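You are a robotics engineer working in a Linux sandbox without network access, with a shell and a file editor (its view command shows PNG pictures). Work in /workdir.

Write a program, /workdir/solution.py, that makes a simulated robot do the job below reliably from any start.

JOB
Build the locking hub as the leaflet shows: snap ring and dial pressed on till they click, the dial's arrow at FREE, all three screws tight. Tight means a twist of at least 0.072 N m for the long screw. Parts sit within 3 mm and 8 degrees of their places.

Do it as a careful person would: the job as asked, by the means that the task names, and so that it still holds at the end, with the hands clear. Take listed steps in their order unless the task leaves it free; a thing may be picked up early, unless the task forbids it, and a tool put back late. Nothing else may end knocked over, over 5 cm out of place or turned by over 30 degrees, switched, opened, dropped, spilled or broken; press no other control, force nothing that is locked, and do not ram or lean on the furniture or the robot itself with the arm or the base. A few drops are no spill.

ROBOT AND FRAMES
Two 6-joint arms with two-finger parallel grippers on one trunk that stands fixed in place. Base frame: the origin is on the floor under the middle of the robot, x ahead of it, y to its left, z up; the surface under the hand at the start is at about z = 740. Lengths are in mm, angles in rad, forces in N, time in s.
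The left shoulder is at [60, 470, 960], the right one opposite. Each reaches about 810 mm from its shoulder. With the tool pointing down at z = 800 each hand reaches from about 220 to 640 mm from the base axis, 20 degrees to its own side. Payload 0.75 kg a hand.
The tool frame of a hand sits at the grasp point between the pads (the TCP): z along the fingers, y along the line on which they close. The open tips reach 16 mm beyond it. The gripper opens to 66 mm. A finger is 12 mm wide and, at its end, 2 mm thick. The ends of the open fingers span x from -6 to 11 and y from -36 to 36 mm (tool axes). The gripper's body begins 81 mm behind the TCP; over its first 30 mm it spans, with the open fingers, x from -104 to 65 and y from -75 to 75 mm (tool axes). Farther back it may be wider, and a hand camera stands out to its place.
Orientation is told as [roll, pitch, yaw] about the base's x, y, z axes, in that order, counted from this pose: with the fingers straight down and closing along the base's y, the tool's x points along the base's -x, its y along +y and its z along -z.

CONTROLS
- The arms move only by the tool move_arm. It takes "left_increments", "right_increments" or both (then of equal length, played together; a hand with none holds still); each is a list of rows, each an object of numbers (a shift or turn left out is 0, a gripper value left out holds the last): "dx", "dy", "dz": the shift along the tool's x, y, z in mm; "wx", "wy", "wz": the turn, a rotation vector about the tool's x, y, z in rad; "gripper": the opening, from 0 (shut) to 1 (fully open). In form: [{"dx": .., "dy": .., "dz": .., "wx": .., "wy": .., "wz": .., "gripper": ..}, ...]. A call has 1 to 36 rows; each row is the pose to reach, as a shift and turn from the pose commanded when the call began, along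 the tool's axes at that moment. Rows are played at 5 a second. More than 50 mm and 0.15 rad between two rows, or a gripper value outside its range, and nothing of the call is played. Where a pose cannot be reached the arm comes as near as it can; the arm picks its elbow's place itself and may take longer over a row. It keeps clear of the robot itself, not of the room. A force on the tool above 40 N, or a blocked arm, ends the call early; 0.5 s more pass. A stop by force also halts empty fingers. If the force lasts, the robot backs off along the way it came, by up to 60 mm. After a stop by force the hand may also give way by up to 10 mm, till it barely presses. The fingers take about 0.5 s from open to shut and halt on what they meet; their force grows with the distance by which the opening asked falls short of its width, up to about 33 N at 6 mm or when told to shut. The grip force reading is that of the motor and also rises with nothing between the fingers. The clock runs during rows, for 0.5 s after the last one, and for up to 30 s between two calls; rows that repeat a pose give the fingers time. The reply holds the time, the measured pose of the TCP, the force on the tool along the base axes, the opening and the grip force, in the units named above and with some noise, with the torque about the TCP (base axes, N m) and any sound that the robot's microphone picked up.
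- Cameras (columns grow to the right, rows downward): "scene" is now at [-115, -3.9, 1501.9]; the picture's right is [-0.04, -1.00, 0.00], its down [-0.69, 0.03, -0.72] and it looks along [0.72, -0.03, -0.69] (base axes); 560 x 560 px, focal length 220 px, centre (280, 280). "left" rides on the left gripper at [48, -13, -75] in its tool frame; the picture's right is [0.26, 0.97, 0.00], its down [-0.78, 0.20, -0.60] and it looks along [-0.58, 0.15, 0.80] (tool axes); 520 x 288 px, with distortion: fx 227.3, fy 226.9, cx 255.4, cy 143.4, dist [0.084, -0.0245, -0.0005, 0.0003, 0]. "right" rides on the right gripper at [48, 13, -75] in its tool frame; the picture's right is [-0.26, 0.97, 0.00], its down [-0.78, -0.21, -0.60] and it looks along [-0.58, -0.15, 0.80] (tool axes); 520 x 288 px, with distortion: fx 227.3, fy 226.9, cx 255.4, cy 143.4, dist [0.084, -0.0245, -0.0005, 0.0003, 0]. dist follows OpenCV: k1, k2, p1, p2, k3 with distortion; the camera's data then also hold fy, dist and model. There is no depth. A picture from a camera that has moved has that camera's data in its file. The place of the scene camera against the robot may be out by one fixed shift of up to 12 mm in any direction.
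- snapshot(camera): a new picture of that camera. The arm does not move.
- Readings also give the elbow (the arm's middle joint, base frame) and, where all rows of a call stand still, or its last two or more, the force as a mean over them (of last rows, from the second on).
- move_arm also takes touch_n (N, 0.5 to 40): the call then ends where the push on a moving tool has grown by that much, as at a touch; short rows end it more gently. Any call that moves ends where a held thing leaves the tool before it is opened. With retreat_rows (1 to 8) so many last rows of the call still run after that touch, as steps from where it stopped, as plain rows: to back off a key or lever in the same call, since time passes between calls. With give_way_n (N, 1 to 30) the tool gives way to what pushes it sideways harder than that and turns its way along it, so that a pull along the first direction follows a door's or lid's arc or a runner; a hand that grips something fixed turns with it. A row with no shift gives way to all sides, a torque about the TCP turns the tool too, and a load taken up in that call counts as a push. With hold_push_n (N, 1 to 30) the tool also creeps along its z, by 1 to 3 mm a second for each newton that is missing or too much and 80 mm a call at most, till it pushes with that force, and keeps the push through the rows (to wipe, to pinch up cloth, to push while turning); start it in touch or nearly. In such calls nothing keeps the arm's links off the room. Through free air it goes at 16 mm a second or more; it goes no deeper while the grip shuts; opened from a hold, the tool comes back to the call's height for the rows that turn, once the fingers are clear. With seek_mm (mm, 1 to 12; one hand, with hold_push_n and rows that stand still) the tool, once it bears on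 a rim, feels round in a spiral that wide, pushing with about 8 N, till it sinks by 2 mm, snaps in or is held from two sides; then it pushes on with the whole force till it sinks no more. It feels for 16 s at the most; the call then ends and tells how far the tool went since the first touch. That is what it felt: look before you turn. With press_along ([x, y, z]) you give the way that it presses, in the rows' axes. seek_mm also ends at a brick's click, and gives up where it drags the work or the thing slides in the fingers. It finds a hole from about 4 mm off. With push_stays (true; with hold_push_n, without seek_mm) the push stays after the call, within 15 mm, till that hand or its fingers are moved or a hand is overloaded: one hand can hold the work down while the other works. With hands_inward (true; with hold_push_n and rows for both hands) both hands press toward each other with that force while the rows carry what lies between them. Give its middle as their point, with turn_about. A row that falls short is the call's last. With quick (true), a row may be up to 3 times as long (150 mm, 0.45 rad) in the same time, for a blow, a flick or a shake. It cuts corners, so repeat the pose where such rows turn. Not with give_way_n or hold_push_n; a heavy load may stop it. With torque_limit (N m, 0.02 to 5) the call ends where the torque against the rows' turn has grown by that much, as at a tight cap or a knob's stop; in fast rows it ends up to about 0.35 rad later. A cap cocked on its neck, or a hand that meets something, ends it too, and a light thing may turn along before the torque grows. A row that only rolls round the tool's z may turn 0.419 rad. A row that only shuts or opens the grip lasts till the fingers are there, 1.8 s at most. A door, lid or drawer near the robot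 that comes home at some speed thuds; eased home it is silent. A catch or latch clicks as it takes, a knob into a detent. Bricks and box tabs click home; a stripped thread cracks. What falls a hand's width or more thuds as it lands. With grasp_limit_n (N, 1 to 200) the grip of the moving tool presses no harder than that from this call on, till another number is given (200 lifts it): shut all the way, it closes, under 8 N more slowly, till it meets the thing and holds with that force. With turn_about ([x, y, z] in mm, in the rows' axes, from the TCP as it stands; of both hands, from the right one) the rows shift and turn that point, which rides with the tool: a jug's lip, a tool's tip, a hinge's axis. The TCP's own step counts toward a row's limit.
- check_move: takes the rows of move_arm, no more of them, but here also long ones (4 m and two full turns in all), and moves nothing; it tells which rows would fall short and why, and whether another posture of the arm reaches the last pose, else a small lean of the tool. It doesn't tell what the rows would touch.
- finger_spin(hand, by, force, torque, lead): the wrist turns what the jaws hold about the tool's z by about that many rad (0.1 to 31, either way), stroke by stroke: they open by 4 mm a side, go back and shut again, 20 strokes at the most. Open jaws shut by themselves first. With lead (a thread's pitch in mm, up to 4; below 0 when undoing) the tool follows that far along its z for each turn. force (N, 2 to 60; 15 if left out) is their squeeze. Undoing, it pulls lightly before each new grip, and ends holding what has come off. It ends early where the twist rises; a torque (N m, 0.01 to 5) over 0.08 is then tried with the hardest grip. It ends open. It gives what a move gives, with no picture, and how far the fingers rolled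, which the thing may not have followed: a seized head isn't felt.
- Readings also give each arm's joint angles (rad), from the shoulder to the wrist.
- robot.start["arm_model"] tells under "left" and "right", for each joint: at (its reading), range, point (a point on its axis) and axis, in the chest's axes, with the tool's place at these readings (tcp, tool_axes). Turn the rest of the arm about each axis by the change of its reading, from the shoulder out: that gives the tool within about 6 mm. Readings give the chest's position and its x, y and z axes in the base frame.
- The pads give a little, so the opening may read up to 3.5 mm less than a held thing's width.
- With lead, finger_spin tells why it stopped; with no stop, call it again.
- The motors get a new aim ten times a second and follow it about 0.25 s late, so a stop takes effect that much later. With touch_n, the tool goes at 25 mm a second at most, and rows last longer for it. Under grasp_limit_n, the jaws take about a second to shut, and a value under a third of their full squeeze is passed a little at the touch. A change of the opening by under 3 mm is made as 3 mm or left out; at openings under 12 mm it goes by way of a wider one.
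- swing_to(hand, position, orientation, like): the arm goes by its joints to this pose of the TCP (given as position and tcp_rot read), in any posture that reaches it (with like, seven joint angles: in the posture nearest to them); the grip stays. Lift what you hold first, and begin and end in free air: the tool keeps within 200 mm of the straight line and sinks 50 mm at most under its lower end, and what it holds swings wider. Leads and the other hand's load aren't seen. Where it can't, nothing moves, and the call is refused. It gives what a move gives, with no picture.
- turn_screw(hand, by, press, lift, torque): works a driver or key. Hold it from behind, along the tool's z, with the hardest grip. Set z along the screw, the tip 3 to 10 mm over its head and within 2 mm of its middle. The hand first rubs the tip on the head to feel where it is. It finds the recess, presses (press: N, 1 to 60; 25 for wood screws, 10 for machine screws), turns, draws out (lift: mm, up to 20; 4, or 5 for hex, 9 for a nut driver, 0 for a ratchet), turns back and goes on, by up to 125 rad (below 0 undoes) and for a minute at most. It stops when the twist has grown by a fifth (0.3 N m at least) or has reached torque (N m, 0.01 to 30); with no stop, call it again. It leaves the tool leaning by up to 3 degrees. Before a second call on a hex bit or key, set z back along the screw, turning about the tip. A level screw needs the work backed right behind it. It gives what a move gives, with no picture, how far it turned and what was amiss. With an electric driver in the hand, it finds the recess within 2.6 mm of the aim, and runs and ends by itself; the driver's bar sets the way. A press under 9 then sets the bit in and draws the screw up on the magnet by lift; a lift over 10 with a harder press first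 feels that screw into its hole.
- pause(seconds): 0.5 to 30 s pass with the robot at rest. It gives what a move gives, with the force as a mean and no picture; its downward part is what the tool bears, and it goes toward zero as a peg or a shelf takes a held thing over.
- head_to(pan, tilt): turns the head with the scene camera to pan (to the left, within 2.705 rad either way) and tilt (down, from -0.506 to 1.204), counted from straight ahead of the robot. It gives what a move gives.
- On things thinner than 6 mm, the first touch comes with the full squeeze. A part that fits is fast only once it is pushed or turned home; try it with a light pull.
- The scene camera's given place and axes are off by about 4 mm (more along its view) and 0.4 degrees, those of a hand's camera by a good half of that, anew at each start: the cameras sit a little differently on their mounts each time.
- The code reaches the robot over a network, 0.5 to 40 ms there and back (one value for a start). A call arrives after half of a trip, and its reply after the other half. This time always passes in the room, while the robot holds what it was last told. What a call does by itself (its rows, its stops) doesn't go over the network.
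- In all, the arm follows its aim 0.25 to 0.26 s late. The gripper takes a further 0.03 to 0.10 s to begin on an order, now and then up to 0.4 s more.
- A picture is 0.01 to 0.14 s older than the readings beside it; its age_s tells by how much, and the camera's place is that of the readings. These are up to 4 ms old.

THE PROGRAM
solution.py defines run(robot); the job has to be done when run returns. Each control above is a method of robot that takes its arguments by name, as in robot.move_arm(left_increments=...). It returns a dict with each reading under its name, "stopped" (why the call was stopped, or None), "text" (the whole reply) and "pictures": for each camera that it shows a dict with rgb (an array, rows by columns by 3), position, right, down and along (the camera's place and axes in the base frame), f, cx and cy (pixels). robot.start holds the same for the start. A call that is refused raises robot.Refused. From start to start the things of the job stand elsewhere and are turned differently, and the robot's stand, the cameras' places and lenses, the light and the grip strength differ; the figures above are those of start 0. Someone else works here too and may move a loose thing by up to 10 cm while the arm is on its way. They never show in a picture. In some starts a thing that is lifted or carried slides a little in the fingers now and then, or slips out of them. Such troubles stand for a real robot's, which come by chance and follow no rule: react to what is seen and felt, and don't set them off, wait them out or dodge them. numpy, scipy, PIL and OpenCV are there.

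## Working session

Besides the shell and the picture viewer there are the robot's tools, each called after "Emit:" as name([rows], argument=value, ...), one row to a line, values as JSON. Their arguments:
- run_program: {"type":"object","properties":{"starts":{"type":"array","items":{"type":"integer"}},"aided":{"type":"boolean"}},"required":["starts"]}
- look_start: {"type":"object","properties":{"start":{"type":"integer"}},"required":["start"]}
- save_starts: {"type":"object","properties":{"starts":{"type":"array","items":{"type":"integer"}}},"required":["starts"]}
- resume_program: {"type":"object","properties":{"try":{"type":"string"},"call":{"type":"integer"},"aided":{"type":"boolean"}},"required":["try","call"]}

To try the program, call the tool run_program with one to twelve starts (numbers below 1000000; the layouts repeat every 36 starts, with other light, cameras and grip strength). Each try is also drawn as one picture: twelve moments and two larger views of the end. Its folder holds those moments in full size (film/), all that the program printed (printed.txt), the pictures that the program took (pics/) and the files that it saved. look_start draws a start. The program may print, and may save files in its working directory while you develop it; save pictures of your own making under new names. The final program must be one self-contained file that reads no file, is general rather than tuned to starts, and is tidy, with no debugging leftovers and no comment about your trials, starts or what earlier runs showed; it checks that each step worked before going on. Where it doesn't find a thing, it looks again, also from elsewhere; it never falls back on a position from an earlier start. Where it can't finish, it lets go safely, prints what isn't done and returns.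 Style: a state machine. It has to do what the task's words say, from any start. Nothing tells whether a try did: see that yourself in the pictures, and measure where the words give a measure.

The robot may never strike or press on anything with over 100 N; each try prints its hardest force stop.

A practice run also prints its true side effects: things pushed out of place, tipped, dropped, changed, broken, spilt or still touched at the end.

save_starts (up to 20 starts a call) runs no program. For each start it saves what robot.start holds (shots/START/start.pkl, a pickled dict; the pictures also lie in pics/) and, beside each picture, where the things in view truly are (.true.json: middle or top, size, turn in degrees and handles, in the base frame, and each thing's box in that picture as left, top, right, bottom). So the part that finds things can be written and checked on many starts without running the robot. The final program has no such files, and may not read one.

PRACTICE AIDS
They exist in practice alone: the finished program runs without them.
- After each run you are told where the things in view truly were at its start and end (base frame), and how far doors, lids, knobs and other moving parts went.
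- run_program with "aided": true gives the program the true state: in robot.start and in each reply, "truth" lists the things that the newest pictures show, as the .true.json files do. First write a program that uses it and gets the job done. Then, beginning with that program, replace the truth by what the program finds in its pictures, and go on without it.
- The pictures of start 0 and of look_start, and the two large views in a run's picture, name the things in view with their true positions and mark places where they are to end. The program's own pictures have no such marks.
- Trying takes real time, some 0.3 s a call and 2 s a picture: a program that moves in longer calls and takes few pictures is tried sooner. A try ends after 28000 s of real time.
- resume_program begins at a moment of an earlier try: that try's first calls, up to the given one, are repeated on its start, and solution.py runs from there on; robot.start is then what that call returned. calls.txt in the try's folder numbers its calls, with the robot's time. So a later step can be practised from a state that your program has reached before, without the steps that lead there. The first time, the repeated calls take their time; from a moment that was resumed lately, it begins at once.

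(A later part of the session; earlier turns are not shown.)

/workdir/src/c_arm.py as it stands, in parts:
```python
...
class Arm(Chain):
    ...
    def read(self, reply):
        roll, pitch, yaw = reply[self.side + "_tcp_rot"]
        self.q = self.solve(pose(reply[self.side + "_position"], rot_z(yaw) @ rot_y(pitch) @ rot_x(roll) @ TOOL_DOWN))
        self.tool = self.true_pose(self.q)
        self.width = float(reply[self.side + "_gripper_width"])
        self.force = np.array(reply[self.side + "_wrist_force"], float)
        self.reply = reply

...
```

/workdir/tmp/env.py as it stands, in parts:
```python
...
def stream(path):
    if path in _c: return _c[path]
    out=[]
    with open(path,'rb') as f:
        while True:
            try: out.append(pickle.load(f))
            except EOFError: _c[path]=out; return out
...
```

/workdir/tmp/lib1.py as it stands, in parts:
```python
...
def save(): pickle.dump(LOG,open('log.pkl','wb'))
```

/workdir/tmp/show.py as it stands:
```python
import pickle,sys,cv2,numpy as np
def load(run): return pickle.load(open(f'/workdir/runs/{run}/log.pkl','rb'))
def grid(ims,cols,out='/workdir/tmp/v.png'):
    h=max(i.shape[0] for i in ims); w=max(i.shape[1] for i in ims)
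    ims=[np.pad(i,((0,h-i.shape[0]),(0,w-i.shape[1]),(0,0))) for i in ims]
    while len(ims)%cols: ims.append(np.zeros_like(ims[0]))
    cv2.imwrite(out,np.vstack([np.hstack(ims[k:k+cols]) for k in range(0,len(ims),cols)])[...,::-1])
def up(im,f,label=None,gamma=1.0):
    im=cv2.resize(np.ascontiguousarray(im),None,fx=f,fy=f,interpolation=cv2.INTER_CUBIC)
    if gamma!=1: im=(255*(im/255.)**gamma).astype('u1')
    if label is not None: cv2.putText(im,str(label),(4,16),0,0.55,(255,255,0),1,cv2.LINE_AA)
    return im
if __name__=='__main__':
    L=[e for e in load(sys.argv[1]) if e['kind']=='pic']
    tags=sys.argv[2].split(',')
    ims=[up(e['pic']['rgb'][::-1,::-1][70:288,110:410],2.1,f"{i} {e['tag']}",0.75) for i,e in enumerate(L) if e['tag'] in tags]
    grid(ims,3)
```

```bash
cd /workdir && cat src/k_job.py
```

```text
# ---------------------------------------------------------------- the job

RESTING = np.array([6.0, 6.0, 3.0, 0.012, 0.012, 0.15])
IN_HAND = np.array([2.5, 0.5, 2.5, 0.02, 0.1, 0.04])
AT_HUB = np.array([1.5, 1.5, 1.2, 0.006, 0.006, 0.006])
STILL = np.array([0.4, 0.4, 0.4, 0.002, 0.002, 0.002])
IN_PLACE = np.array([0.8, 0.8, 0.6, 0.008, 0.008, 0.02])
FINGERTIP = np.array([7.5, 0.0, 18.0])


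def keep_turn(part, T, like):
    """Of the poses in which a part looks just as at T, the one that is turned most like another."""
    turn = yaw_of(inv(T) @ like)
    return T @ pose(R=rot_z(turn - wrap(turn, part.period) if part.period else turn))


class Job(Bench):
    """The state machine. Each state is a method that returns the next one."""

    def __init__(self, robot):
        super().__init__(robot)
        self.part, self.move, self.clicked = None, None, False

    # -- looking

    def stands(self, part):
        """What hides the lower end of a part that stands in something."""
        return [self.holder] if part.shape is SCREW and self.holder else []

    def in_hand(self, arm, pictures, things=(), doubts=(), hiding=()):
        """Fits the held part, with whatever else is given; the first picture is from the holding hand."""
        part, grip = arm.held.part, arm.tool @ pose(PINCH)
        part.pose = arm.tool @ arm.held.pose
        doubts = {**dict(doubts), part: doubt(IN_HAND, part, grip) + doubt([0, 0, 0, 0, 0, 0.05])}
        slides = [(0, 0, 0), (0, 0, 0.12), (0, 0, -0.12), (0, 0, 0.24), (0, 0, -0.24), (-1.5, 3, 0), (1.5, -3, 0)]
        fits = [Fit([*things, part], pictures, doubts, starts={part: grip @ twist([x, 0, z, 0, a, 0]) @ inv(grip) @ part.pose},
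                    riding={part: pictures[0]}, hiding=hiding) for x, z, a in slides]
        fit = max(fits, key=lambda fit: fit.score(part) + fit.score())
        held = keep_turn(part, arm.mount @ fit.between(pictures[0], part), arm.held.pose)
        say('  hand pics', [p.index for p in pictures], 'part', np.array([fit.score(part, p) for p in pictures]), 'hub', np.array([[fit.score(t, p) for p in pictures] for t in things]).ravel(), 'w', arm.width, 'slid', np.round(untwist(inv(arm.held.pose) @ held) * DEG, 1))
        note(fit)
        arm.held.pose, part.pose = held, None
        return fit

    def stereo(self, arm):
        """Pictures of the hub from both hands, what it is known by, the doubts about all these, and the rest of it."""
        pictures, (marks, rest) = [arm.look(), arm.partner.look(arm)], self.landmarks()
        doubts = {mark: doubt(IN_PLACE) for mark in marks if mark.shape in (CAM, COVER)}
        doubts.update({picture: doubt(sigmas, picture, self.base.pose) for picture, sigmas in zip(pictures, (AT_HUB, STILL))})
        return pictures, marks, doubts, rest

    def adopt(self, arm, fit, pictures, marks):
        """Takes over what a fit tells of the cameras' places and of the parts on the hub."""
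        for hand, picture in zip((arm, arm.partner), pictures):
            hand.set_trim(fit.poses[picture] @ inv(picture.pose) @ hand.trim)
        for mark in marks:
            if fit.score(mark, pictures[0]) > SEEN:
                mark.pose = fit.poses[mark]

    def watch(self, arm, target):
        """Brings the other hand to where it sees this one at work, and lets it find the hub."""
        eye = arm.partner
        self.travel(eye, self.post(arm, target), OPENING)
        held = [Thing(arm.held.part.shape, arm.tool @ arm.held.pose)] if arm.held else []
        camera = self.locate(eye, eye.look(arm), eye.q, 14, [6, 6, 6, 0.03, 0.03, 0.03], held)
        if camera is None:
            raise Trouble("the hub is not seen from the side")
        self.calibrate()
        eye.set_trim(camera @ inv(eye.tool @ eye.mount))

    def sight(self, arm):
        """Measures the held part against the hub, and tells how far it is from its way in."""
        pictures, marks, doubts, rest = self.stereo(arm)
        fit = self.in_hand(arm, pictures, marks, doubts, rest)
        self.adopt(arm, fit, pictures, marks)
        off = untwist(inv(self.goal(self.part, 0, self.move.turn)) @ arm.tool @ arm.held.pose)
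        say('    off', np.round(off * DEG, 1), 'cams', *[np.round(untwist(inv(self.base.pose) @ fit.poses[p] @ inv(p.pose) @ self.base.pose) * DEG, 1) for p in pictures], truth_of(self, self.part, arm.tool @ arm.held.pose))
        return off

    # -- states

    def choose(self):
        self.part = next((part for part in self.parts if part not in self.fitted), None)
        self.clicked = False
        mark_point(self, 'c%d' % len(self.fitted))
        return self.plan if self.part else self.finish

    def plan(self):
        self.move = self.route(self.part)
        say('PLAN', self.part.name, self.move.arm.side, 'worth %.2f' % self.move.worth, 'lean %.2f' % np.arccos(-self.move.grip[2, 2]), 'heading', round(np.degrees(yaw_of(self.move.grip @ pose(R=TOOL_DOWN)))), 'turn', round(np.degrees(self.move.turn)), None if self.move.spot is None else self.move.spot[:2, 3], self.move.dragged)
        if self.move.worth < -1:
            raise Trouble("no hand can take the " + self.part.name)
        return self.pick

    def pick(self):
        """Looks at the part from beside and from just over it, takes it and lifts it."""
        part, arm, grip = self.part, self.move.arm, self.move.grip
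        self.use(arm)
        T, top, blocks = part.pose @ grip, apply(part.pose, [0, 0, 0.8 * part.height]), self.blocks()
        views = [watch_pose(arm, T[:3, :3] @ rot_y(nod), top + side * T[:3, 1], 135 + part.radius, blocks)
                 for nod in (0, 0.3) for side in (50, -50)]
        self.travel(arm, max(views, key=lambda view: 10 * min(arm.slack(view), 2) - view[2, 3]
                             + 200 * in_view(arm, view, apply(part.pose, [0, 0, 0.4 * part.height]), self.blocks(part))), OPENING)
        first = arm.look()
        score, found = spot(part.shape, [first], [part.pose], 20, RESTING, hiding=self.stands(part))
        say('  first pic', first.index, 'score %.2f' % score, np.round(untwist(inv(part.pose) @ keep_turn(part, found, part.pose)) * DEG, 1), truth_of(self, part, found))
        note_pose(first, part.shape, found)
        if score < SEEN:
            raise Trouble("the %s is not where it was" % part.name)
        part.pose = keep_turn(part, found, part.pose)
        self.travel(arm, shifted(part.pose @ grip, UP * (part.height - part.low + 16)))
        second = arm.look()
        fit = Fit([part], [first, second], {part: doubt(RESTING * [0.5, 0.5, 1, 1, 1, 0.6]), first: doubt(STILL, first, part.pose)},
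                  (6, 4, 2), hiding=self.stands(part))
        say('  second pic', second.index, 'score', np.array([fit.score(first), fit.score(second)]), np.round(untwist(inv(part.pose) @ fit.poses[part]) * DEG, 1), fit.poses[part][:3, 3])
        note(fit)
        part.pose = keep_turn(part, fit.poses[part], part.pose)
        T = part.pose @ grip
        arm.grip(part.opening, 1)
        way = arm.approach(T, PINCH, 0.8 if part.shape is COVER else 1.2, 8.0, 18.0)
        arm.follow([way(height) for height in (6, 4, 2, 0)], free=part.shape is not COVER)
        if part.shape is COVER:
            arm.press(shifted(T, UP * (arm.miss(T, PINCH)[2] - 1.0)), PINCH, -UP * 8.0, rows=2)
        say('  miss', arm.miss(T, PINCH))
        arm.grip(0, grasp_limit_n=part.squeeze)
        if part.shape is COVER:
            arm.relax()
        say('  width', arm.width, 'force', arm.reply[arm.side + '_finger_force'])
        if abs(arm.width - part.span + 1.0) > 3.5 or part.shape is COVER and arm.width < 39.6 and not self.move.dragged:
            raise Trouble("the fingers missed the " + part.name)
        held, pinch = inv(arm.tool) @ part.pose, [0, 0, part.low + 2]
        held[1, 3] += apply(inv(grip), pinch)[1] - apply(held, pinch)[1]
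        lift, arm.held, part.pose = self.lift(part), Hold(part, held, arm.width), None
        if self.move.dragged:
            return self.drag
        arm.rise(lift)
        self.in_hand(arm, [arm.look()])
        return self.insert if self.move.spot is None else self.set_down

    def let_go(self, arm):
        """Opens the fingers round the held part, and takes the hand off it."""
        part = arm.held.part
        arm.relax()
        part.pose, arm.held = arm.tool @ arm.held.pose, None
        arm.grip(min(arm.width + 6, OPENING), 3)
        arm.rise(part.height - part.low + 14)

    def drag(self):
        """Draws the part over the table to where it can be lifted."""
        arm, part = self.move.arm, self.part
        T = self.move.spot @ pose(R=rot_z(self.move.turn)) @ inv(arm.held.pose)
        arm.line(shifted(T, UP * (arm.tool[2, 3] - 1.0 - T[2, 3])), 8.0, free=False)
        self.let_go(arm)
        part.pose = pose([*part.pose[:2, 3], TABLE], rot_z(yaw_of(part.pose)))
        return self.plan

    def set_down(self):
        """Stands the part on the table, to be taken anew."""
        arm, part = self.move.arm, self.part
        place = self.move.spot @ pose(R=rot_z(self.move.turn))
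        self.travel(arm, shifted(place, UP * 18) @ inv(arm.held.pose))
        self.in_hand(arm, [arm.look()])
        arm.sink(place @ inv(arm.held.pose), arm.held.pose[:3, 3], -8.0, 3.0)
        self.let_go(arm)
        part.pose = pose([*part.pose[:2, 3], TABLE], rot_z(yaw_of(part.pose)))
        return self.plan

    def insert(self):
        """Lines the held part up with its mate, enters it and lowers it."""
        arm, part, turn = self.move.arm, self.part, self.move.turn
        mark_point(self, 'h%d' % len(self.fitted))

        def tool_at(height):
            return arm.leant(self.goal(part, height, turn) @ inv(arm.held.pose), arm.held.pose[:3, 3])

        self.travel(arm, tool_at(part.entry + 13))
        self.watch(arm, self.goal(part, part.entry)[:3, 3])
        self.sight(arm)
        for _ in range(7):
            tip = arm.held.pose[:3, 3]
            way = arm.approach(tool_at(part.entry), tip, 0.55)
            depth = min(4.5, part.entry - part.free)
            arm.follow([way(height) for height in np.linspace(3, -depth - 0.5, 5)[1:]], free=False)
            say('    stroke', arm.miss(tool_at(part.entry), tip) @ rot_z(arm.azimuth(arm.tool[:3, 3])))
            arm.sink(tool_at(part.entry), tip, 1.5 - depth, 3.0)
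            off = self.sight(arm)
            if off[2] < part.entry - depth + 2.7 and norm(off[:2]) < {SPRING: 4.0, COVER: 1.0}.get(part.shape, 1.7) and norm(off[3:5]) < (0.25 if part.shape is COVER else 0.12):
                break
        else:
            raise Trouble("the %s does not go in" % part.name)
        if part.free < part.entry:
            arm.sink(tool_at(0), arm.held.pose[:3, 3], part.free, part.push)
        mark_point(self, 'i%d' % len(self.fitted))
        self.let_go(arm)
        return self.inspect

    def inspect(self):
        """Measures how the part sits on the hub, and decides what it still needs."""
        arm, part = self.move.arm, self.part
        home = self.goal(part, part.seat, self.move.turn)
        top = apply(home, [0, 0, part.height])
        self.travel(arm, watch_pose(arm, arm.tool[:3, :3], top, 140 + part.radius, self.blocks()), OPENING)
        pictures, marks, doubts, rest = self.stereo(arm)
        part.pose = home
        doubts[part] = doubt([2, 2, 12, 0.1, 0.1, 0.1])
        fits = [Fit([*marks, part], pictures, doubts, starts={part: shifted(home, UP * z)}, hiding=rest)
                for z in np.arange(0, part.entry - part.seat + 3, 3.0)[:9]]
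        fit = max(fits, key=lambda fit: fit.score(part) + fit.score())
        note(fit)
        self.adopt(arm, fit, pictures, marks)
        part.pose = keep_turn(part, fit.poses[part], home)
        off = untwist(inv(home) @ part.pose)
        say('  inspect pics', [p.index for p in pictures], 'part', np.array([fit.score(part, p) for p in pictures]), 'hub', np.array([[fit.score(t, p) for p in pictures] for t in marks]).ravel(), 'off', np.round(off * DEG, 1), truth_of(self, part, part.pose))
        mark_point(self, 'n%d' % len(self.fitted))
        return self.judge(off)

    def judge(self, off):
        part = self.part
        if part.shape is SCREW:
            return self.tighten
        if part.shape in (SNAP_RING, DIAL) and not self.clicked or off[2] > 1.5 and part.shape is PIN and not self.clicked:
            return self.press
        if part.shape not in (CAM, COVER):
            part.pose = self.goal(part, part.seat, self.move.turn)
        self.fitted.append(part)
        return self.choose

    def press(self):
        """Presses the part home with the fingertips."""
        arm, part = self.move.arm, self.part
        R = arm.tool[:3, :3]
        T = pose(apply(part.pose, [0, 0, part.height]) - R @ FINGERTIP, R)
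        self.travel(arm, shifted(T, UP * 16), 20.0 if part.shape is SNAP_RING else 0.0)
        way = arm.approach(T, FINGERTIP, 0.6)
        arm.follow([way(height) for height in (1.5, 0, -1.5)], free=False)
        for force in np.linspace(8, part.force, 6):
            stopped = arm.press(shifted(T, UP * (arm.miss(T, FINGERTIP)[2] - 1.0)), FINGERTIP, -UP * force, rows=2)
            say('    poke %.0f' % force, arm.miss(T, FINGERTIP) @ rot_z(arm.azimuth(T[:3, 3])), 'F', np.round(arm.force @ rot_z(arm.azimuth(T[:3, 3]))), extra(arm.reply)[:80])
            if "snap" in arm.reply["text"] or "click" in arm.reply["text"] or stopped:
                break
        self.clicked = True
        arm.relax()
        arm.rise(20)
        return self.inspect

    def tighten(self):
        return None

    def finish(self):
        for arm in self.arms:
            self.park(arm)
        return None
```

```bash
cd /workdir && cat tmp/dev.py tmp/x14.py; cat tmp/fv.py; cat tmp/env.py tmp/off.py
```

```text
import pickle as _pk, time as _time, os, copy
np.set_printoptions(precision=2, suppress=True, linewidth=220)
DEG = np.array([1, 1, 1, 57.3, 57.3, 57.3])
class Rec:
    """dev wrapper: counts calls, keeps replies"""
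    def __init__(s, robot, n=0):
        s._r = robot; s.n = n; s.start = robot.start; s.Refused = robot.Refused; s.truth = robot.start.get('truth') or []; s.t = 0; s.last = None
        global REC; REC = s
    def __getattr__(s, name):
        if name.startswith('_'): raise AttributeError(name)
        f = getattr(s._r, name)
        def call(**kw):
            r = f(**kw); s.n += 1; s.last = r; s.t = r.get('t', s.t)
            if r.get('truth'): s.truth = r['truth']
            if r.get('stopped'): say('  [%d] STOPPED: %s' % (s.n, r['stopped'][:150]))
            if name != 'snapshot' and 'heard' in r['text']: say('  [%d] HEARD: %s' % (s.n, extra(r)[:100]))
            return r
        return call
def extra(r):
    skip = ('t:', 'left_', 'right_', 'chest', 'head pan', 'right joints', 'left joints', 'stops so far')
    return ' | '.join(l for l in r['text'].split('\n') if not l.startswith(skip))
_out = open('dbg.txt', 'w'); _t0 = _time.time()
def say(*a):
    print(*a, file=_out); _out.flush()
PICS = []
_look = Arm.look
def look(self, *others):
    p = _look(self, *others); r = REC.last
    p.index = len(PICS); PICS.append(0)
    with open('pics.pkl', 'ab') as f:
        _pk.dump(dict(side=self.side, pic=r['pictures'][self.side], place=p.pose.copy(), tool=self.tool.copy(), q=self.q.copy(), width=self.width,
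                      truth=r.get('truth'), call=REC.n, mount=self.mount.copy(), blocked=np.packbits(p.blocked)), f)
    return p
Arm.look = look
def shape_name(sh): return next((k for k, v in globals().items() if v is sh), None)
def note(fit):
    with open('fits2.pkl', 'ab') as f:
        for p in fit.poses:
            if isinstance(p, Picture):
                shown = {t for (q, t) in fit.matches if q is p}
                _pk.dump((p.index, fit.poses[p], [(shape_name(t.shape), T, t in shown) for t, T in fit.poses.items() if not isinstance(t, Picture)]), f)
def note_pose(p, shape, T):
    with open('fits2.pkl', 'ab') as f: _pk.dump((p.index, p.pose, [(shape_name(shape), T, True)]), f)
_follow = Arm.follow
def follow(self, path, opening=None, free=True, **o):
    q0 = self.q.copy(); r = _follow(self, path, opening, free, **o)
    with open('moves.pkl', 'ab') as f:
        _pk.dump(dict(side=self.side, q0=q0, goal=path[-1], q=self.q.copy(), way=self.way.copy(), n=len(path), free=free, stop=r, force=self.force, call=REC.n,
                      err=self.tool[:3, 3] - self.true_pose(path[-1])[:3, 3], cmd=self.command.copy()), f)
    return r
Arm.follow = follow
BASES = {0:(497,-68),1:(440,142),2:(447,82),3:(497,-22),4:(497,-15),5:(490,-22),6:(555,37),7:(482,132),8:(444,35),9:(552,35),10:(502,87),11:(500,82),12:(447,-65),13:(505,-72)}
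TRUTHS = _pk.load(open('/workdir/tmp/truths.pkl', 'rb'))
def tpose(t):
    return pose([*t['centre'][:2], t['foot_top_z'][0]], rot_z(np.radians(t['yaw']) + np.pi / 2))
def truth_of(w, part, T):
    ts = sorted([t for t in REC.truth if t['name'] == part.name], key=lambda t: norm(np.array(t['centre'][:2]) - T[:2, 3]))[:1]
    return ' '.join('TRUE %d %d z%d..%d yaw %d tilt %d' % (*t['centre'][:2], *t['foot_top_z'], t['yaw'] + 90, t['tilt']) for t in ts)
def note_truth(w, truth):
    seen = {}
    for t in truth:
        n = t['name']
        if n in ('gear board', 'long screw holder', 'screwdriver holder', 'stubby screwdriver'): w.fx[n] = t
        else: seen.setdefault(n, []).append(t)
    for n, ts in seen.items():
        for t in ts:
            ps = [p for p in w.parts if p.name == n]
            if any(p.pose is not None and norm(p.pose[:2, 3] - t['centre'][:2]) < 20 for p in ps): continue
            for p in ps:
                if p.pose is None: p.pose = tpose(t); break
    F = []
    for n, t in w.fx.items():
        T = pose(t['centre'], rot_z(np.radians(t['yaw'])))
        if n == 'gear board': F += [block(T, 752, half=(100, 75))]
        elif n == 'long screw holder':
            F += [block(T, 792, half=(70, 15)), block(T, 750, half=(70, 30))]
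            w.holder = Thing(Shape(tubes=[tube(17, 0, 52, centre=(x, 0)) for x in range(-56, 57, 8)]), pose([*t['centre'][:2], TABLE], T[:3, :3]))
        elif n == 'screwdriver holder': F += [block(T, 780, half=(25, 25))]
        else: F += [block(T, t['foot_top_z'][1], 22)]
    w.fixtures = F
class _P(_pk.Pickler):
    def persistent_id(s, o):
        if isinstance(o, Rec): return ('rec',)
        if isinstance(o, Shape) and shape_name(o): return ('g', shape_name(o))
        if isinstance(o, type) and globals().get(o.__name__) is o and o.__module__ == Job.__module__: return ('g', o.__name__)
class _U(_pk.Unpickler):
    def persistent_load(s, i): return REC if i[0] == 'rec' else globals()[i[1]]
def mark_point(w, tag):
    with open('ck_%s.pkl' % tag, 'wb') as f: _P(f).dump((REC.n, w))
    say('== %s call %d t %.0f real %.0f' % (tag, REC.n, REC.t, _time.time() - _t0))
def restore(robot, path):
    Rec(robot); n, w = _U(open(path, 'rb')).load(); REC.n = n
    w.arms[0].partner, w.arms[1].partner = w.arms[::-1]
    for p, q in zip(w.parts, list_parts()): p.__dict__.update({k: v for k, v in q.__dict__.items() if k != 'pose'})
    return w
def drive(w, state, stop=None):
    while state and not (stop and stop(w, state)):
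        try: state = state()
        except Trouble as t:
            say('TROUBLE', t); w.troubles = getattr(w, 'troubles', 0) + 1
            if w.troubles > 4: raise
            arm = w.move.arm
            if arm.held and 'left the tool' not in (arm.reply['stopped'] or ''): raise
            arm.held = None; arm.grip(min(66, max(arm.width + 6, w.part.opening))); arm.rise(30); w.park(arm); w.park(arm.partner); REC.snapshot(camera='scene')
            ts = [t for t in REC.truth if t['name'] == w.part.name]
            if len(ts) == 1: say(ts[0]); w.part.pose = tpose(ts[0])
            state = w.plan
def which_layout(robot):
    import glob, json
    me = {t['name']: t['centre'][:2] for t in robot.start['truth']}
    def miss(n):
        o = {t['name']: t['centre'][:2] for t in TRUTHS[n]}
        return np.median([norm(np.array(me[k]) - o[k]) for k in me if k in o])
    return min(TRUTHS, key=miss)
def aided_start(robot, layout=None):
    layout = which_layout(robot) if layout is None else layout; say('layout', layout)
    robot = Rec(robot); w = Job(robot); w.fx = {}
    for arm in w.arms: sc, arm.mount = fit_mount(robot.start['pictures'][arm.side], arm.sign, arm.width); say('mount', round(sc, 2))
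    note_truth(w, robot.start['truth'])
    w.base.pose = pose([*BASES[layout], FLANGE])
    for arm in w.arms:
        w.use(arm)
        for k, (turn, lean, distance) in enumerate([(0.0, 0.0, 215), (0.0, 0.6, 150), (-0.8, 0.3, 150), (0.8, 0.3, 150), (0.0, 0.6, 240)]):
            views = viewpoints(arm, w.base.pose[:3, 3], distance, w.blocks())
            w.travel(arm, min(views, key=lambda v: abs(v[0] - turn) + 2 * abs(v[1] - lean))[2], OPENING)
            w.locate(arm, arm.look(), arm.q, 14 if k else 45, [6, 6, 6, .04, .04, .04] if k else [15, 15, 15, .08, .08, .1]); note_truth(w, robot.truth)
            w.calibrate()
    w.park(w.arms[1]); robot.snapshot(camera='scene'); note_truth(w, robot.truth); note_truth(w, [t for t in TRUTHS[layout] if t['name'] not in {u['name'] for u in robot.truth} or t['name'] in ('dowel pin', 'long screw')])
    bx = w.base.pose[0, 3]
    w.bare = np.array([[x, y, TABLE] for x in np.arange(bx - 200, bx + 150, 15) for y in range(-450, 451, 15)]); w.margin = w.bare[:, 0] - (bx - 240)
    return w
CORNER=np.array([8.3,0,18.2])
def swing(w,arm,centre):
    blocks=w.surroundings()+[w.outline(p,1.0) for p in w.fitted if p is not w.part and p.shape is SCREW]
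    best=None
    for lean in (0.0,0.2,0.35,0.48,0.6,0.72):
        hs=arm.azimuth(centre)+np.arange(-2.4,2.41,0.08)
        Ts=np.array([pose(centre-tool_axes(h,lean)@CORNER,tool_axes(h,lean)) for h in hs])
        ok=(arm.slack(Ts)>4)&(clearance(Ts,hand_points(16),blocks)>0)
        lab,n=ndimage.label(ok)
        for k in range(1,n+1):
            i=np.flatnonzero(lab==k)[:30]; v=min(len(i),24)-8*lean
            if best is None or v>best[0]: best=(v,lean,hs[i][::-1],Ts[i][::-1])
    say('swing lean',best[1],'span',np.degrees(np.ptp(best[2])))
    return best[3]
def strue(w,c):
    t=min([t for t in REC.truth if t['name']=='long screw'],key=lambda t:norm(np.array(t['centre'][:2])-c[:2]))
    return 'z%s yaw %s tilt %s xy %s'%(t['foot_top_z'],t['yaw'],t['tilt'],t['centre'][:2])
def tighten(self):
    arm,part=self.move.arm,self.part
    mark_point(self,'t')
    centre=np.r_[apply(part.pose,[0,0,62])[:2],FLANGE+54.5]
    Ts=swing(self,arm,centre)[::2] if 0 else swing(self,arm,centre)
    Q=[arm.joints(T) for T in Ts]; Q=Q[::1]
    self.travel(arm,shifted(Ts[0],UP*25),17)
    way=arm.approach(Ts[0],CORNER,1.0,4.0); arm.follow([way(2),way(0)])
    for k in range(34):
        m0=arm.miss(Ts[0],CORNER)@rot_z(arm.azimuth(centre))
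        arm.grip(0,1,grasp_limit_n=200); wd=arm.width
        arm.follow(Q[1:],free=False); tq=np.array(arm.reply[arm.side+'_ft_torque']); F=arm.force; w2=arm.width
        m1=arm.miss(Ts[-1],CORNER)@rot_z(arm.azimuth(centre))
        arm.grip(17,1)
        arm.follow(Q[::-1][1:]); arm.look()
        say(k,'m0',np.round(m0,1),'w',wd,w2,'m1',np.round(m1,1),'F',np.round(F),'tq',tq,strue(self,centre))
    arm.rise(25)
    return None
Job.tighten=tighten
def run(robot):
    short=which_layout(robot) in (2,4)
    w=aided_start(robot)
    if short:
        w.all=w.parts; w.fixtures+=[w.outline(p) for p in w.parts if p.pose is not None and p.shape not in (PIN,BODY,COVER,SCREW)]
        w.parts=[p for p in w.parts if p.shape in (PIN,BODY,COVER,SCREW)]
    drive(w,w.choose)
# view fits of a run: fv.py run idx,... [crop] [-n] [cols]
exec(open('/workdir/tmp/env.py').read())
run=rundir(sys.argv[1]); P=stream(run+'/pics.pkl'); F=stream(run+'/fits2.pkl') if glob.glob(run+'/fits2.pkl') else []
idx=[int(x) for x in sys.argv[2].split(',')]
crop=int(sys.argv[3]) if len(sys.argv)>3 else 200; ims=[]; cols=4 if len(idx)>6 or len(idx)==4 else 3
def pic(e):
    p=Picture(e['pic'],e['place']); p.blocked=np.unpackbits(e['blocked'])[:p.blocked.size].reshape(p.blocked.shape); return p
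for i in idx:
    p=pic(P[i]); fs=[f for f in F if f[0]==i]
    if fs:
        _,place,ts=fs[-1]; ts=[t for t in ts if t[0]]; shown=[(globals()[n],T) for n,T,s in ts if s] or [(globals()[ts[0][0]],ts[0][1])]
        c=apply(shown[-1][1],[0,0,50 if shown[-1][0] is SCREW else 8])
        ims.append(overlay(p,shown,crop,1320//cols,c,i,'-n' not in sys.argv,place,[(globals()[n],T) for n,T,s in ts if not s]))
    else: ims.append(overlay(p,[],crop,1320//cols,apply(P[i]['tool'],[0,0,25]),i))
grid(ims,cols)
import sys,glob,time; sys.path.insert(0,'/workdir/tmp')
from show import *
for f in sorted(glob.glob('/workdir/src/*.py')): exec(compile(open(f).read(),f,'exec'))
np.set_printoptions(precision=2,suppress=True,linewidth=190)
DEG=np.array([1,1,1,57.3,57.3,57.3])
_c={}
def stream(path):
    if path in _c: return _c[path]
    out=[]
    with open(path,'rb') as f:
        while True:
            try: out.append(pickle.load(f))
            except EOFError: _c[path]=out; return out
def last_run(k=-1): return sorted(glob.glob('/workdir/runs/*'))[k]
def rundir(n):
    if n=='-': return last_run()
    return sorted(glob.glob('/workdir/runs/%03d_*'%int(n)))[0] if str(n).isdigit() else '/workdir/runs/'+n
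def mk(e,block=True,other=None):
    p=Picture(e['pic'],e['place'])
    for x in [e]*block+[other]*(other is not None):
        for H in FINGER_HULLS:
            for V in on_fingers(H,x['width']): p.cover(apply(x['tool'],V))
    return p
def overlay(p,things,crop=150,k=440,centre=None,label=None,dots=True,place=None,hiding=(),flip=True):
    """things: [(shape, pose)]"""
    z=k/crop; keep=p.pose
    if place is not None: p.pose=place
    im=cv2.resize((255*(p.rgb/255)**.7).astype('u1'),None,fx=z,fy=z,interpolation=cv2.INTER_CUBIC)
    ts=[Thing(*t) for t in things]
    if dots and ts:
        f=Fit(ts,[p],{},(),hiding=[Thing(*t) for t in hiding])
        for t in ts:
            E=f.visible(t,p,list(f.poses.keys()-{p}))
            if not len(E): continue
            T=f.between(p,t); m=Match(p,T,E,2); uv=p.pixels(apply(T,E[:,:3]))
            for (u,v),o in zip((uv+.5)*z-.5,p.clear(uv)):
                if o: cv2.circle(im,(int(round(u)),int(round(v))),1,(0,255,255),-1)
            uv=p.pixels(apply(T,m.points))
            for (u,v),d in zip((uv+.5)*z-.5,np.linalg.norm(uv-m.targets,axis=1)):
                if d<1: cv2.circle(im,(int(round(u)),int(round(v))),1,(255,0,255),-1)
    c=(p.project(apply(things[-1][1],[0,0,8]) if centre is None else centre)*z).astype(int); p.pose=keep
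    x0=int(np.clip(c[0]-k//2,0,max(0,im.shape[1]-k))); y0=int(np.clip(c[1]-k//2,0,max(0,im.shape[0]-k)))
    im=im[y0:y0+k,x0:x0+k]
    im=(im[::-1,::-1] if flip else im).copy()
    if label is not None: cv2.putText(im,str(label),(4,16),0,0.55,(255,255,0),1,cv2.LINE_AA)
    return im
def tune(score,x,step=0.3,rounds=3,between=None):
    x=np.array(x,float)
    for r in range(rounds):
        if between: between(x)
        base=score(x)
        for k in range(len(x)):
            for d in (step,-step):
                moved=False
                while True:
                    y=x.copy(); y[k]+=d; v=score(y)
                    if v>base+2e-4: x,base,moved=y,v,True
                    else: break
                if moved: break
        step*=0.6
    print('dims',x,'score %.3f'%base); return x
# offline access to a checkpoint: w=load_ck(run,tag)
import os,sys
exec(open('/workdir/tmp/env.py').read())
os.makedirs('/tmp/off',exist_ok=True); os.chdir('/tmp/off')
exec(open('/workdir/tmp/dev.py').read())
def say(*a): print(*a)
def note(*a): pass
def note_pose(*a): pass
class _Fake: start={}; Refused=Exception
def load_ck(run,tag): return restore(_Fake(),rundir(run)+'/ck_%s.pkl'%tag)
def newpic(e):
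    p=Picture(e['pic'],e['place'].copy()); p.blocked=np.unpackbits(e['blocked'])[:p.blocked.size].reshape(p.blocked.shape); p.index=-1; return p
```

```bash
cd /workdir && ls runs | tail -8 && grep -n -A22 "PLAN nylon cam" runs/037_start3/dbg.txt | cut -c1-260; python3 tmp/fv.py 037_start3 101,102,103,104,105,106,107,108 130
```

```text
035_start1
035_start3
036_start1
036_start4
037_start0
037_start2
037_start3
037_start4
260:PLAN nylon cam right worth 2.24 lean 0.35 heading 40 turn 0 None False
261-  first pic 99 score 0.83 [-8.3 -4.1  4.4 -0.1 -0.3  0. ] TRUE 466 -228 z740..766 yaw 76 tilt 0
262-  second pic 100 score [0.84 0.74] [ 0.9 -0.1 -0.2  0.  -0.3  0.4] [ 468.27 -236.12  744.27]
263-   approach 1 [0.15 0.49 0.04]
264-  miss [-1.46  0.7   0.33]
265-  width 12.5 force 32.7
266-  hand pics [101] part [0.77] hub [] w 12.5 slid [-0.   0.8 -0.5  0.8  0.2  0. ]
267-== h8 call 374 t 543 real 683
268-  post left [ 62.96  -0.4    0.75 250.  ]
269-  hub left pic 102 score 0.70 [ 0.19  0.22 -0.43  0.08 -0.    0.09]
270-  calibrated 19 rms 1.42 [-0.34  0.4  -0.26  2.58 -1.46 -1.08  0.11 -4.48  4.98] [-0.48  0.31  0.03  1.71 -2.33 -4.65 -2.58 -6.72  6.77] [497. -22.]
271-  hand pics [103, 104] part [0.54 0.72] hub [0.9  0.74 0.76 0.7  0.42 0.54] w 12.5 slid [ 0.4 -0.3 -1.2 -1.7  0.1  0. ]
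272-    off [ 1.6 -2.2 50.4 -2.  -0.  -0.4] cams [ 1.1  0.7 -1.  -0.3 -0.  -0.1] [ 0.4 -0.   0.2  0.  -0.   0. ] TRUE 498 -17 z820..848 yaw -1 tilt 1
273-   approach 2 [0.42 0.22 0.24]
274-    stroke [-0.62  0.38 -4.82]
275-  hand pics [105, 106] part [0.61 0.84] hub [0.85 0.77 0.73 0.69 0.3  0.59] w 12.5 slid [ 0.1  0.   0.3  0.1 -0.5  0. ]
276-    off [-0.4 -0.1 35.3 -0.8 -0.8 -0.5] cams [ 0.2  0.  -0.1 -0.1  0.  -0. ] [-0.   0.1 -0.4 -0.  -0.  -0. ] TRUE 495 -16 z805..833 yaw -2 tilt 1
277-    push 0 [ 1.16  0.74 35.37] F [-11.  -0.   3.] w 12.5 
278-    push 3 [ 1.1   0.66 35.28] F [-10.  -0.   4.] w 12.5 
279-== i8 call 388 t 566 real 722
280-  inspect pics [107, 108] part [0.59 0.82] hub [0.87 0.77 0.83 0.71 0.46 0.58] off [ 0.6  1.2  3.  -1.4 -0.5  0. ] TRUE 496 -14 z805..831 yaw -1 tilt 0
281-== n8 call 395 t 573 real 737
282-== c9 call 395 t 573 real 737
```

View /workdir/tmp/v.png

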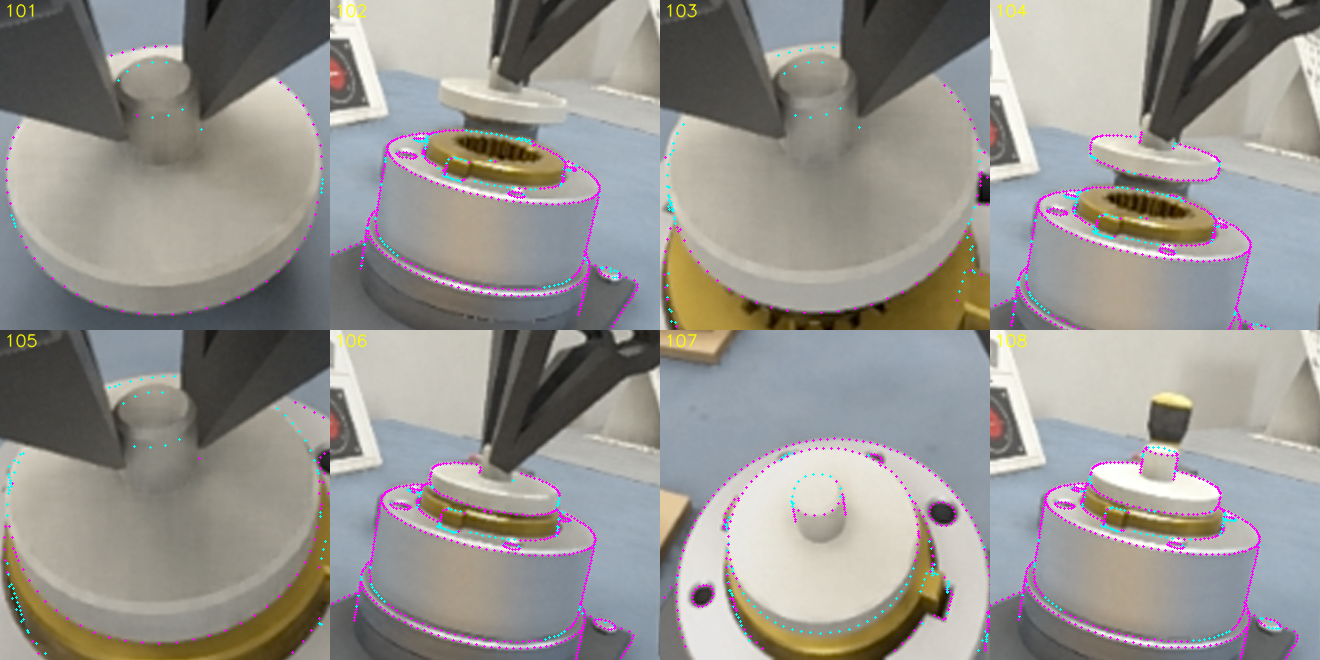

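```bash
cd /workdir && python3 -c "
import json,glob
t=json.load(open('shots/3/pics/'+sorted(__import__('os').listdir('shots/3/pics'))[2])) if 0 else None
import os; print(os.listdir('shots/3'), os.listdir('shots/3/pics'))
t=json.load(open(glob.glob('shots/3/pics/*scene*.true.json')[0]))
print(json.dumps(t)[:3500])
"; ls runs/037_start3; tail -5 runs/037_start3/printed.txt; ls tmp/*.png | head -30
```

```text
['start.pkl', 'pics'] ['000_scene.png', '000_left.json', '000_left.png', '000_scene.json', '000_scene.true.json', '000_right.true.json', '000_right.png', '000_left.true.json', '000_right.json']
{"time_s": 0.0, "things": [{"name": "dowel pin", "centre": [574.0, 271.0, 753.0], "size": [8.0, 8.0, 26.0], "yaw": 44.0, "tilt": 0, "foot_top_z": [740.0, 766.0]}, {"name": "bronze thrust washer", "centre": [405.0, 168.0, 766.0], "size": [38.0, 38.0, 4.0], "yaw": -84.0, "tilt": 0, "foot_top_z": [764.0, 768.0], "box": [219, 278, 230, 286]}, {"name": "drive gear", "centre": [452.0, 366.0, 750.0], "size": [38.0, 37.0, 20.0], "yaw": -138.0, "tilt": 0, "foot_top_z": [740.0, 760.0], "box": [169, 272, 180, 283]}, {"name": "return spring", "centre": [330.0, -8.0, 753.0], "size": [49.0, 49.0, 26.0], "yaw": 2.0, "tilt": 0, "foot_top_z": [740.0, 766.0], "box": [267, 290, 280, 305]}, {"name": "hub body", "centre": [341.0, -113.0, 757.0], "size": [90.0, 90.0, 34.0], "yaw": 13.0, "tilt": 0, "foot_top_z": [740.0, 774.0], "box": [290, 280, 315, 306]}, {"name": "clutch ring", "centre": [423.0, -403.0, 747.0], "size": [67.0, 59.0, 14.0], "yaw": -84.0, "tilt": 0, "foot_top_z": [740.0, 754.0], "box": [364, 265, 382, 279]}, {"name": "nylon cam", "centre": [466.0, -228.0, 753.0], "size": [54.0, 54.0, 26.0], "yaw": -14.0, "tilt": 0, "foot_top_z": [740.0, 766.0], "box": [320, 260, 334, 272]}, {"name":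 "hub cover", "centre": [589.0, -146.0, 750.0], "size": [90.0, 90.0, 20.0], "yaw": -107.0, "tilt": 0, "foot_top_z": [740.0, 760.0], "box": [292, 236, 313, 254]}, {"name": "snap ring", "centre": [407.0, 98.0, 767.0], "size": [28.0, 28.0, 6.0], "yaw": -84.0, "tilt": 0, "foot_top_z": [764.0, 770.0], "box": [240, 277, 248, 284]}, {"name": "long screw", "centre": [632.0, 231.0, 784.0], "size": [9.0, 9.0, 64.0], "yaw": -84.0, "tilt": 0, "foot_top_z": [752.0, 816.0]}, {"name": "long screw", "centre": [637.0, 191.0, 784.0], "size": [9.0, 9.0, 64.0], "yaw": -84.0, "tilt": 0, "foot_top_z": [752.0, 816.0]}, {"name": "long screw", "centre": [641.0, 152.0, 784.0], "size": [9.0, 9.0, 64.0], "yaw": -84.0, "tilt": 0, "foot_top_z": [752.0, 816.0]}, {"name": "hub dial", "centre": [651.0, -344.0, 752.0], "size": [53.0, 53.0, 25.0], "yaw": 173.0, "tilt": 0, "foot_top_z": [740.0, 765.0], "box": [338, 227, 350, 238]}, {"name": "gear board", "centre": [441.0, 162.0, 753.0], "size": [200.0, 150.0, 27.0], "yaw": -84.0, "tilt": 0, "foot_top_z": [740.0, 767.0], "box": [201, 259, 256, 298]}, {"name": "stubby screwdriver", "centre": [598.0, -251.0, 794.0], "size": [95.0, 36.0, 33.0], "yaw": -99.0, "tilt": 84, "foot_top_z": [745.0, 843.0], "handles": [[599.0, -247.0, 820.0]], "box": [324, 224, 333, 238]}, {"name": "screwdriver holder", "centre": [597.0, -246.0, 760.0], "size": [50.0, 50.0, 40.0], "yaw": -93.0, "tilt": 0, "foot_top_z": [740.0, 780.0], "box": [319, 233, 333, 248]}]}
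calls.txt
ck_c0.pkl
ck_c1.pkl
ck_c2.pkl
ck_c3.pkl
ck_c4.pkl
ck_c5.pkl
ck_c6.pkl
ck_c7.pkl
ck_c8.pkl
ck_c9.pkl
ck_h0.pkl
ck_h1.pkl
ck_h2.pkl
ck_h3.pkl
ck_h4.pkl
ck_h5.pkl
ck_h6.pkl
ck_h7.pkl
ck_h8.pkl
ck_i0.pkl
ck_i1.pkl
ck_i2.pkl
ck_i3.pkl
ck_i4.pkl
ck_i5.pkl
ck_i6.pkl
ck_i7.pkl
ck_i8.pkl
ck_n0.pkl
ck_n1.pkl
ck_n2.pkl
ck_n3.pkl
ck_n4.pkl
ck_n5.pkl
ck_n6.pkl
ck_n7.pkl
ck_n8.pkl
dbg.txt
film
film.png
fits2.pkl
moves.pkl
pics
pics.pkl
printed.txt
solution.py
    try: state = state()
                 ~~~~~^^
  File "solution.py", line 1257, in plan
    raise Trouble("no hand can take the " + self.part.name)
<run_path>.Trouble: no hand can take the hub cover
tmp/mont.png
tmp/v.png
tmp/v2.png
```

```bash
cd /workdir && python3 - <<'E'
exec(open('/workdir/tmp/env.py').read())
P=stream('runs/037_start3/pics.pkl')
ims=[]
for i,c in ((104,None),(106,None),(108,None)):
    im=P[i]['pic']['rgb'][::-1,::-1]
    ims.append(cv2.resize(im[60:230,150:370],None,fx=3,fy=3,interpolation=cv2.INTER_CUBIC))
from PIL import Image
Image.fromarray(np.vstack([np.hstack(ims[:2]),np.hstack([ims[2],ims[2]*0])])).save('tmp/v.png')
E
ls runs/007_start12/pics | head -80 | tr '\n' ' '
```

```text
000_left.json 000_left.png 000_right.json 000_right.png 000_scene.json 000_scene.png 003_scene.json 003_scene.png 006_right.json 006_right.png 009_right.json 009_right.png 011_right.json 011_right.png 013_right.json 013_right.png 016_right.json 016_right.png 021_right.json 021_right.png 023_right.json 023_right.png 025_right.json 025_right.png 028_right.json 028_right.png 031_right.json 031_right.png 036_right.json 036_right.png 038_right.json 038_right.png 040_right.json 040_right.png 043_right.json 043_right.png 046_right.json 046_right.png 051_right.json 051_right.png 053_right.json 053_right.png 055_right.json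 055_right.png 058_right.json 058_right.png 061_right.json 061_right.png 066_right.json 066_right.png 068_right.json 068_right.png 070_right.json 070_right.png 073_right.json 073_right.png 076_right.json 076_right.png 081_right.json 081_right.png 083_right.json 083_right.png 085_right.json 085_right.png 088_right.json 088_right.png 091_right.json 091_right.png 095_right.json 095_right.png 098_right.json 098_right.png 100_right.json 100_right.png 102_right.json 102_right.png 105_right.json 105_right.png 111_left.json 111_left.png 
```

View /workdir/tmp/v.png

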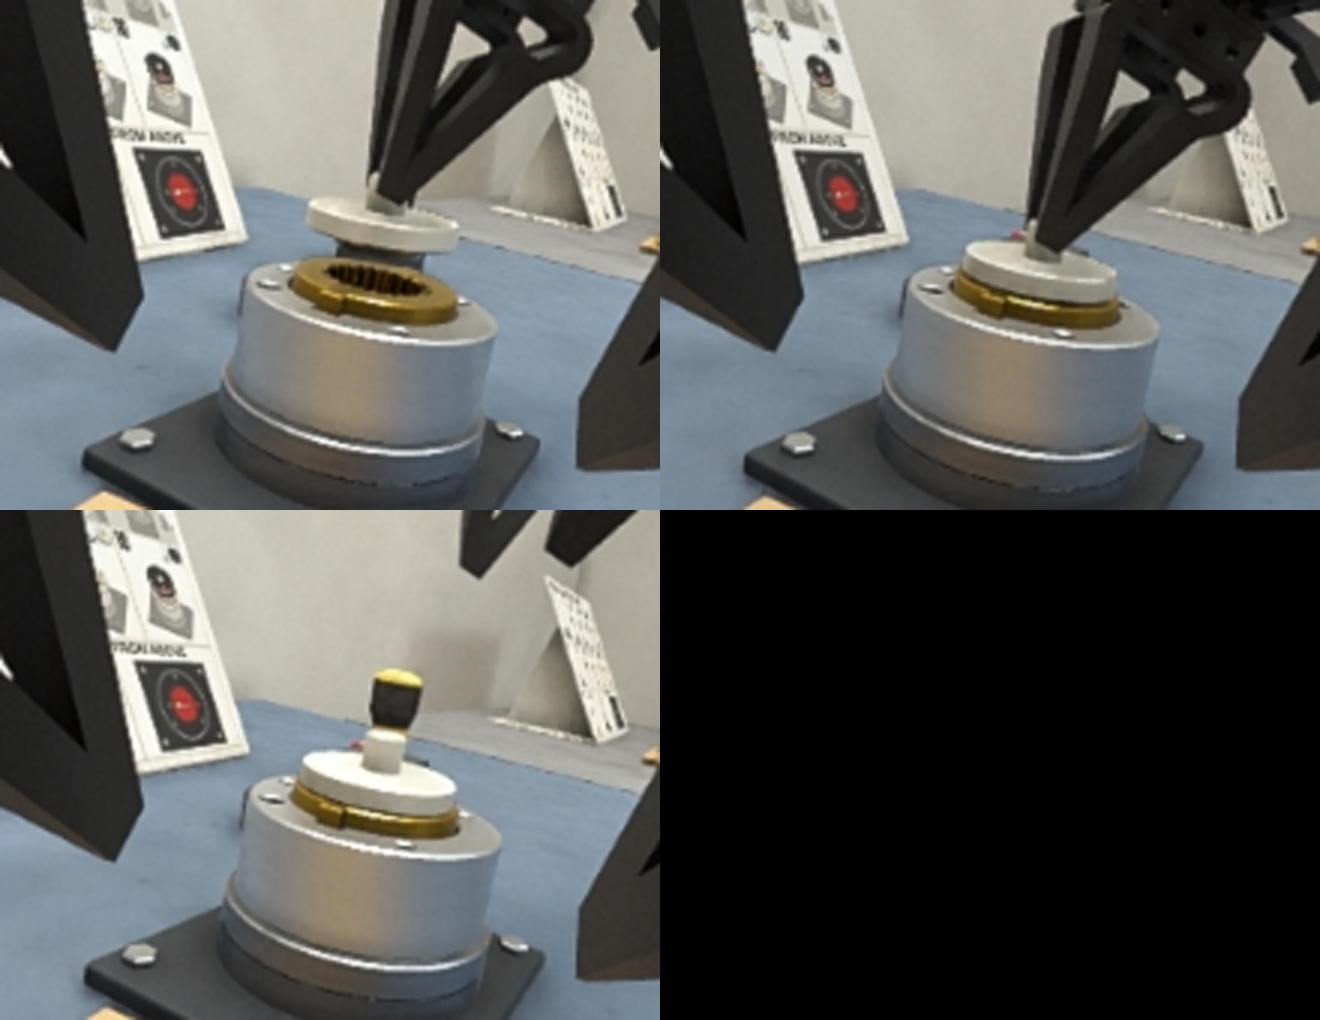

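```bash
cd /workdir && cat tmp/tl.py; grep -n "clutch" -A3 runs/037_start3/dbg.txt | head; sed -n 235,260p runs/037_start3/dbg.txt | cut -c1-230
```

```text
exec(open('/workdir/tmp/env.py').read())
def oldfit(run,i,k): return [T for j,kk,T in stream(rundir(run)+'/fits.pkl') if j==i and kk==k][-1]
def opic(run,i,other=None):
    P=stream(rundir(run)+'/pics.pkl'); return mk(P[i],other=None if other is None else P[other])
def pcase(run,i,k,other=None,d=(0,0,0)):
    return [opic(run,i,other),shifted(oldfit(run,i,k),d)]
def work(make,x,cases,period=0,span=12,step=0.4,crop=150,show=None,rounds=4,D=(5,5,5,.1,.1,.08)):
    for c in cases:
        c[1]=max((spot(make(x),[c[0]],[shifted(c[1],UP*z)],span,np.array(D),0) for z in (0,-4,4)),key=lambda r:r[0])[1]
    def between(x):
        sh=make(x); r=[refine(sh,[p],T,D,(3,2,2)) for p,T in cases]
        for c,(s,T) in zip(cases,r): c[1]=T
        return np.array([s for s,T in r])
    print(between(x))
    def score(x):
        sh=make(x); return np.mean([refine(sh,[p],T,D,(2,))[0] for p,T in cases])
    x=tune(score,x,step,rounds,between); print(between(x))
    return [overlay(cases[k][0],[(make(x),cases[k][1])],crop,330) for k in (show or range(len(cases)))]
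237:PLAN clutch ring right worth 2.11 lean 0.35 heading 40 turn 0 None False
238-  first pic 89 score 0.84 [ 3.7 -7.4  1.5 -0.1  0.2  0.6] TRUE 423 -403 z740..754 yaw 6 tilt 0
239-  second pic 90 score [0.8 0.7] [-1.   1.2  1.3  0.3  0.5  0.4] [ 426.29 -408.83  742.83]
240-   approach 1 [ 0.14  0.75 -0.45]
== n6 call 326 t 470 real 573
== c7 call 326 t 470 real 573
PLAN clutch ring right worth 2.11 lean 0.35 heading 40 turn 0 None False
  first pic 89 score 0.84 [ 3.7 -7.4  1.5 -0.1  0.2  0.6] TRUE 423 -403 z740..754 yaw 6 tilt 0
  second pic 90 score [0.8 0.7] [-1.   1.2  1.3  0.3  0.5  0.4] [ 426.29 -408.83  742.83]
   approach 1 [ 0.14  0.75 -0.45]
  miss [ 0.52 -0.31 -0.08]
  width 58.2 force 33.1
  hand pics [91] part [0.82] hub [] w 58.2 slid [-0.2 -0.4  0.9  0.  -0.5 -0.6]
== h7 call 339 t 490 real 594
  post left [ 62.6   -0.4    0.75 250.  ]
  hub left pic 92 score 0.75 [-1.42  0.73  1.2  -0.11  0.17  0.18]
  calibrated 18 rms 1.45 [-0.39  0.41 -0.28  2.6  -1.47 -1.13 -0.15 -4.58  4.97] [-0.48  0.31  0.03  1.71 -2.33 -4.65 -2.58 -6.72  6.77] [497. -22.]
  hand pics [93, 94] part [0.63 0.66] hub [0.83 0.77 0.73 0.72] w 58.2 slid [-1.3 -0.8  1.3 -0.9  0.9 -1.4]
    off [-2.6 -1.  44.7 -1.6  0.4 -1.4] cams [ 0.9  0.3 -0.6 -0.2 -0.1 -0.1] [ 0.2  0.1 -0.1 -0.  -0.   0. ] TRUE 493 -17 z813..828 yaw 0 tilt 1
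   approach 3 [-0.35 -0.18 -0.2 ]
    stroke [-0.75  0.05 -3.77]
  hand pics [95, 96] part [0.73 0.54] hub [0.64 0.77 0.6  0.65] w 58.2 slid [ 1.1  0.6 -0.3 -0.9  0.8  1.1]
    off [ 0.8  0.3 29.5 -1.   1.5  1.1] cams [ 0.3  0.1 -0.4 -0.3  0.  -0.1] [-0.3 -0.2 -0.   0.   0.  -0. ] TRUE 495 -16 z798..814 yaw 1 tilt 1
    push 0 [ 1.38 -0.38 29.5 ] F [11.  1.  0.] w 58.2 
    push 3 [ 0.7  -0.34 29.51] F [ 2.  0. -3.] w 58.2 
== i7 call 354 t 515 real 648
  inspect pics [97, 98] part [0.73 0.72] hub [0.79 0.73 0.82 0.68] off [-0.8 -0.8 -0.3 -2.  -2.  -2.6] TRUE 495 -16 z796..810 yaw 1 tilt 0
== n7 call 361 t 522 real 665
== c8 call 361 t 522 real 665
PLAN nylon cam right worth 2.24 lean 0.35 heading 40 turn 0 None False
```

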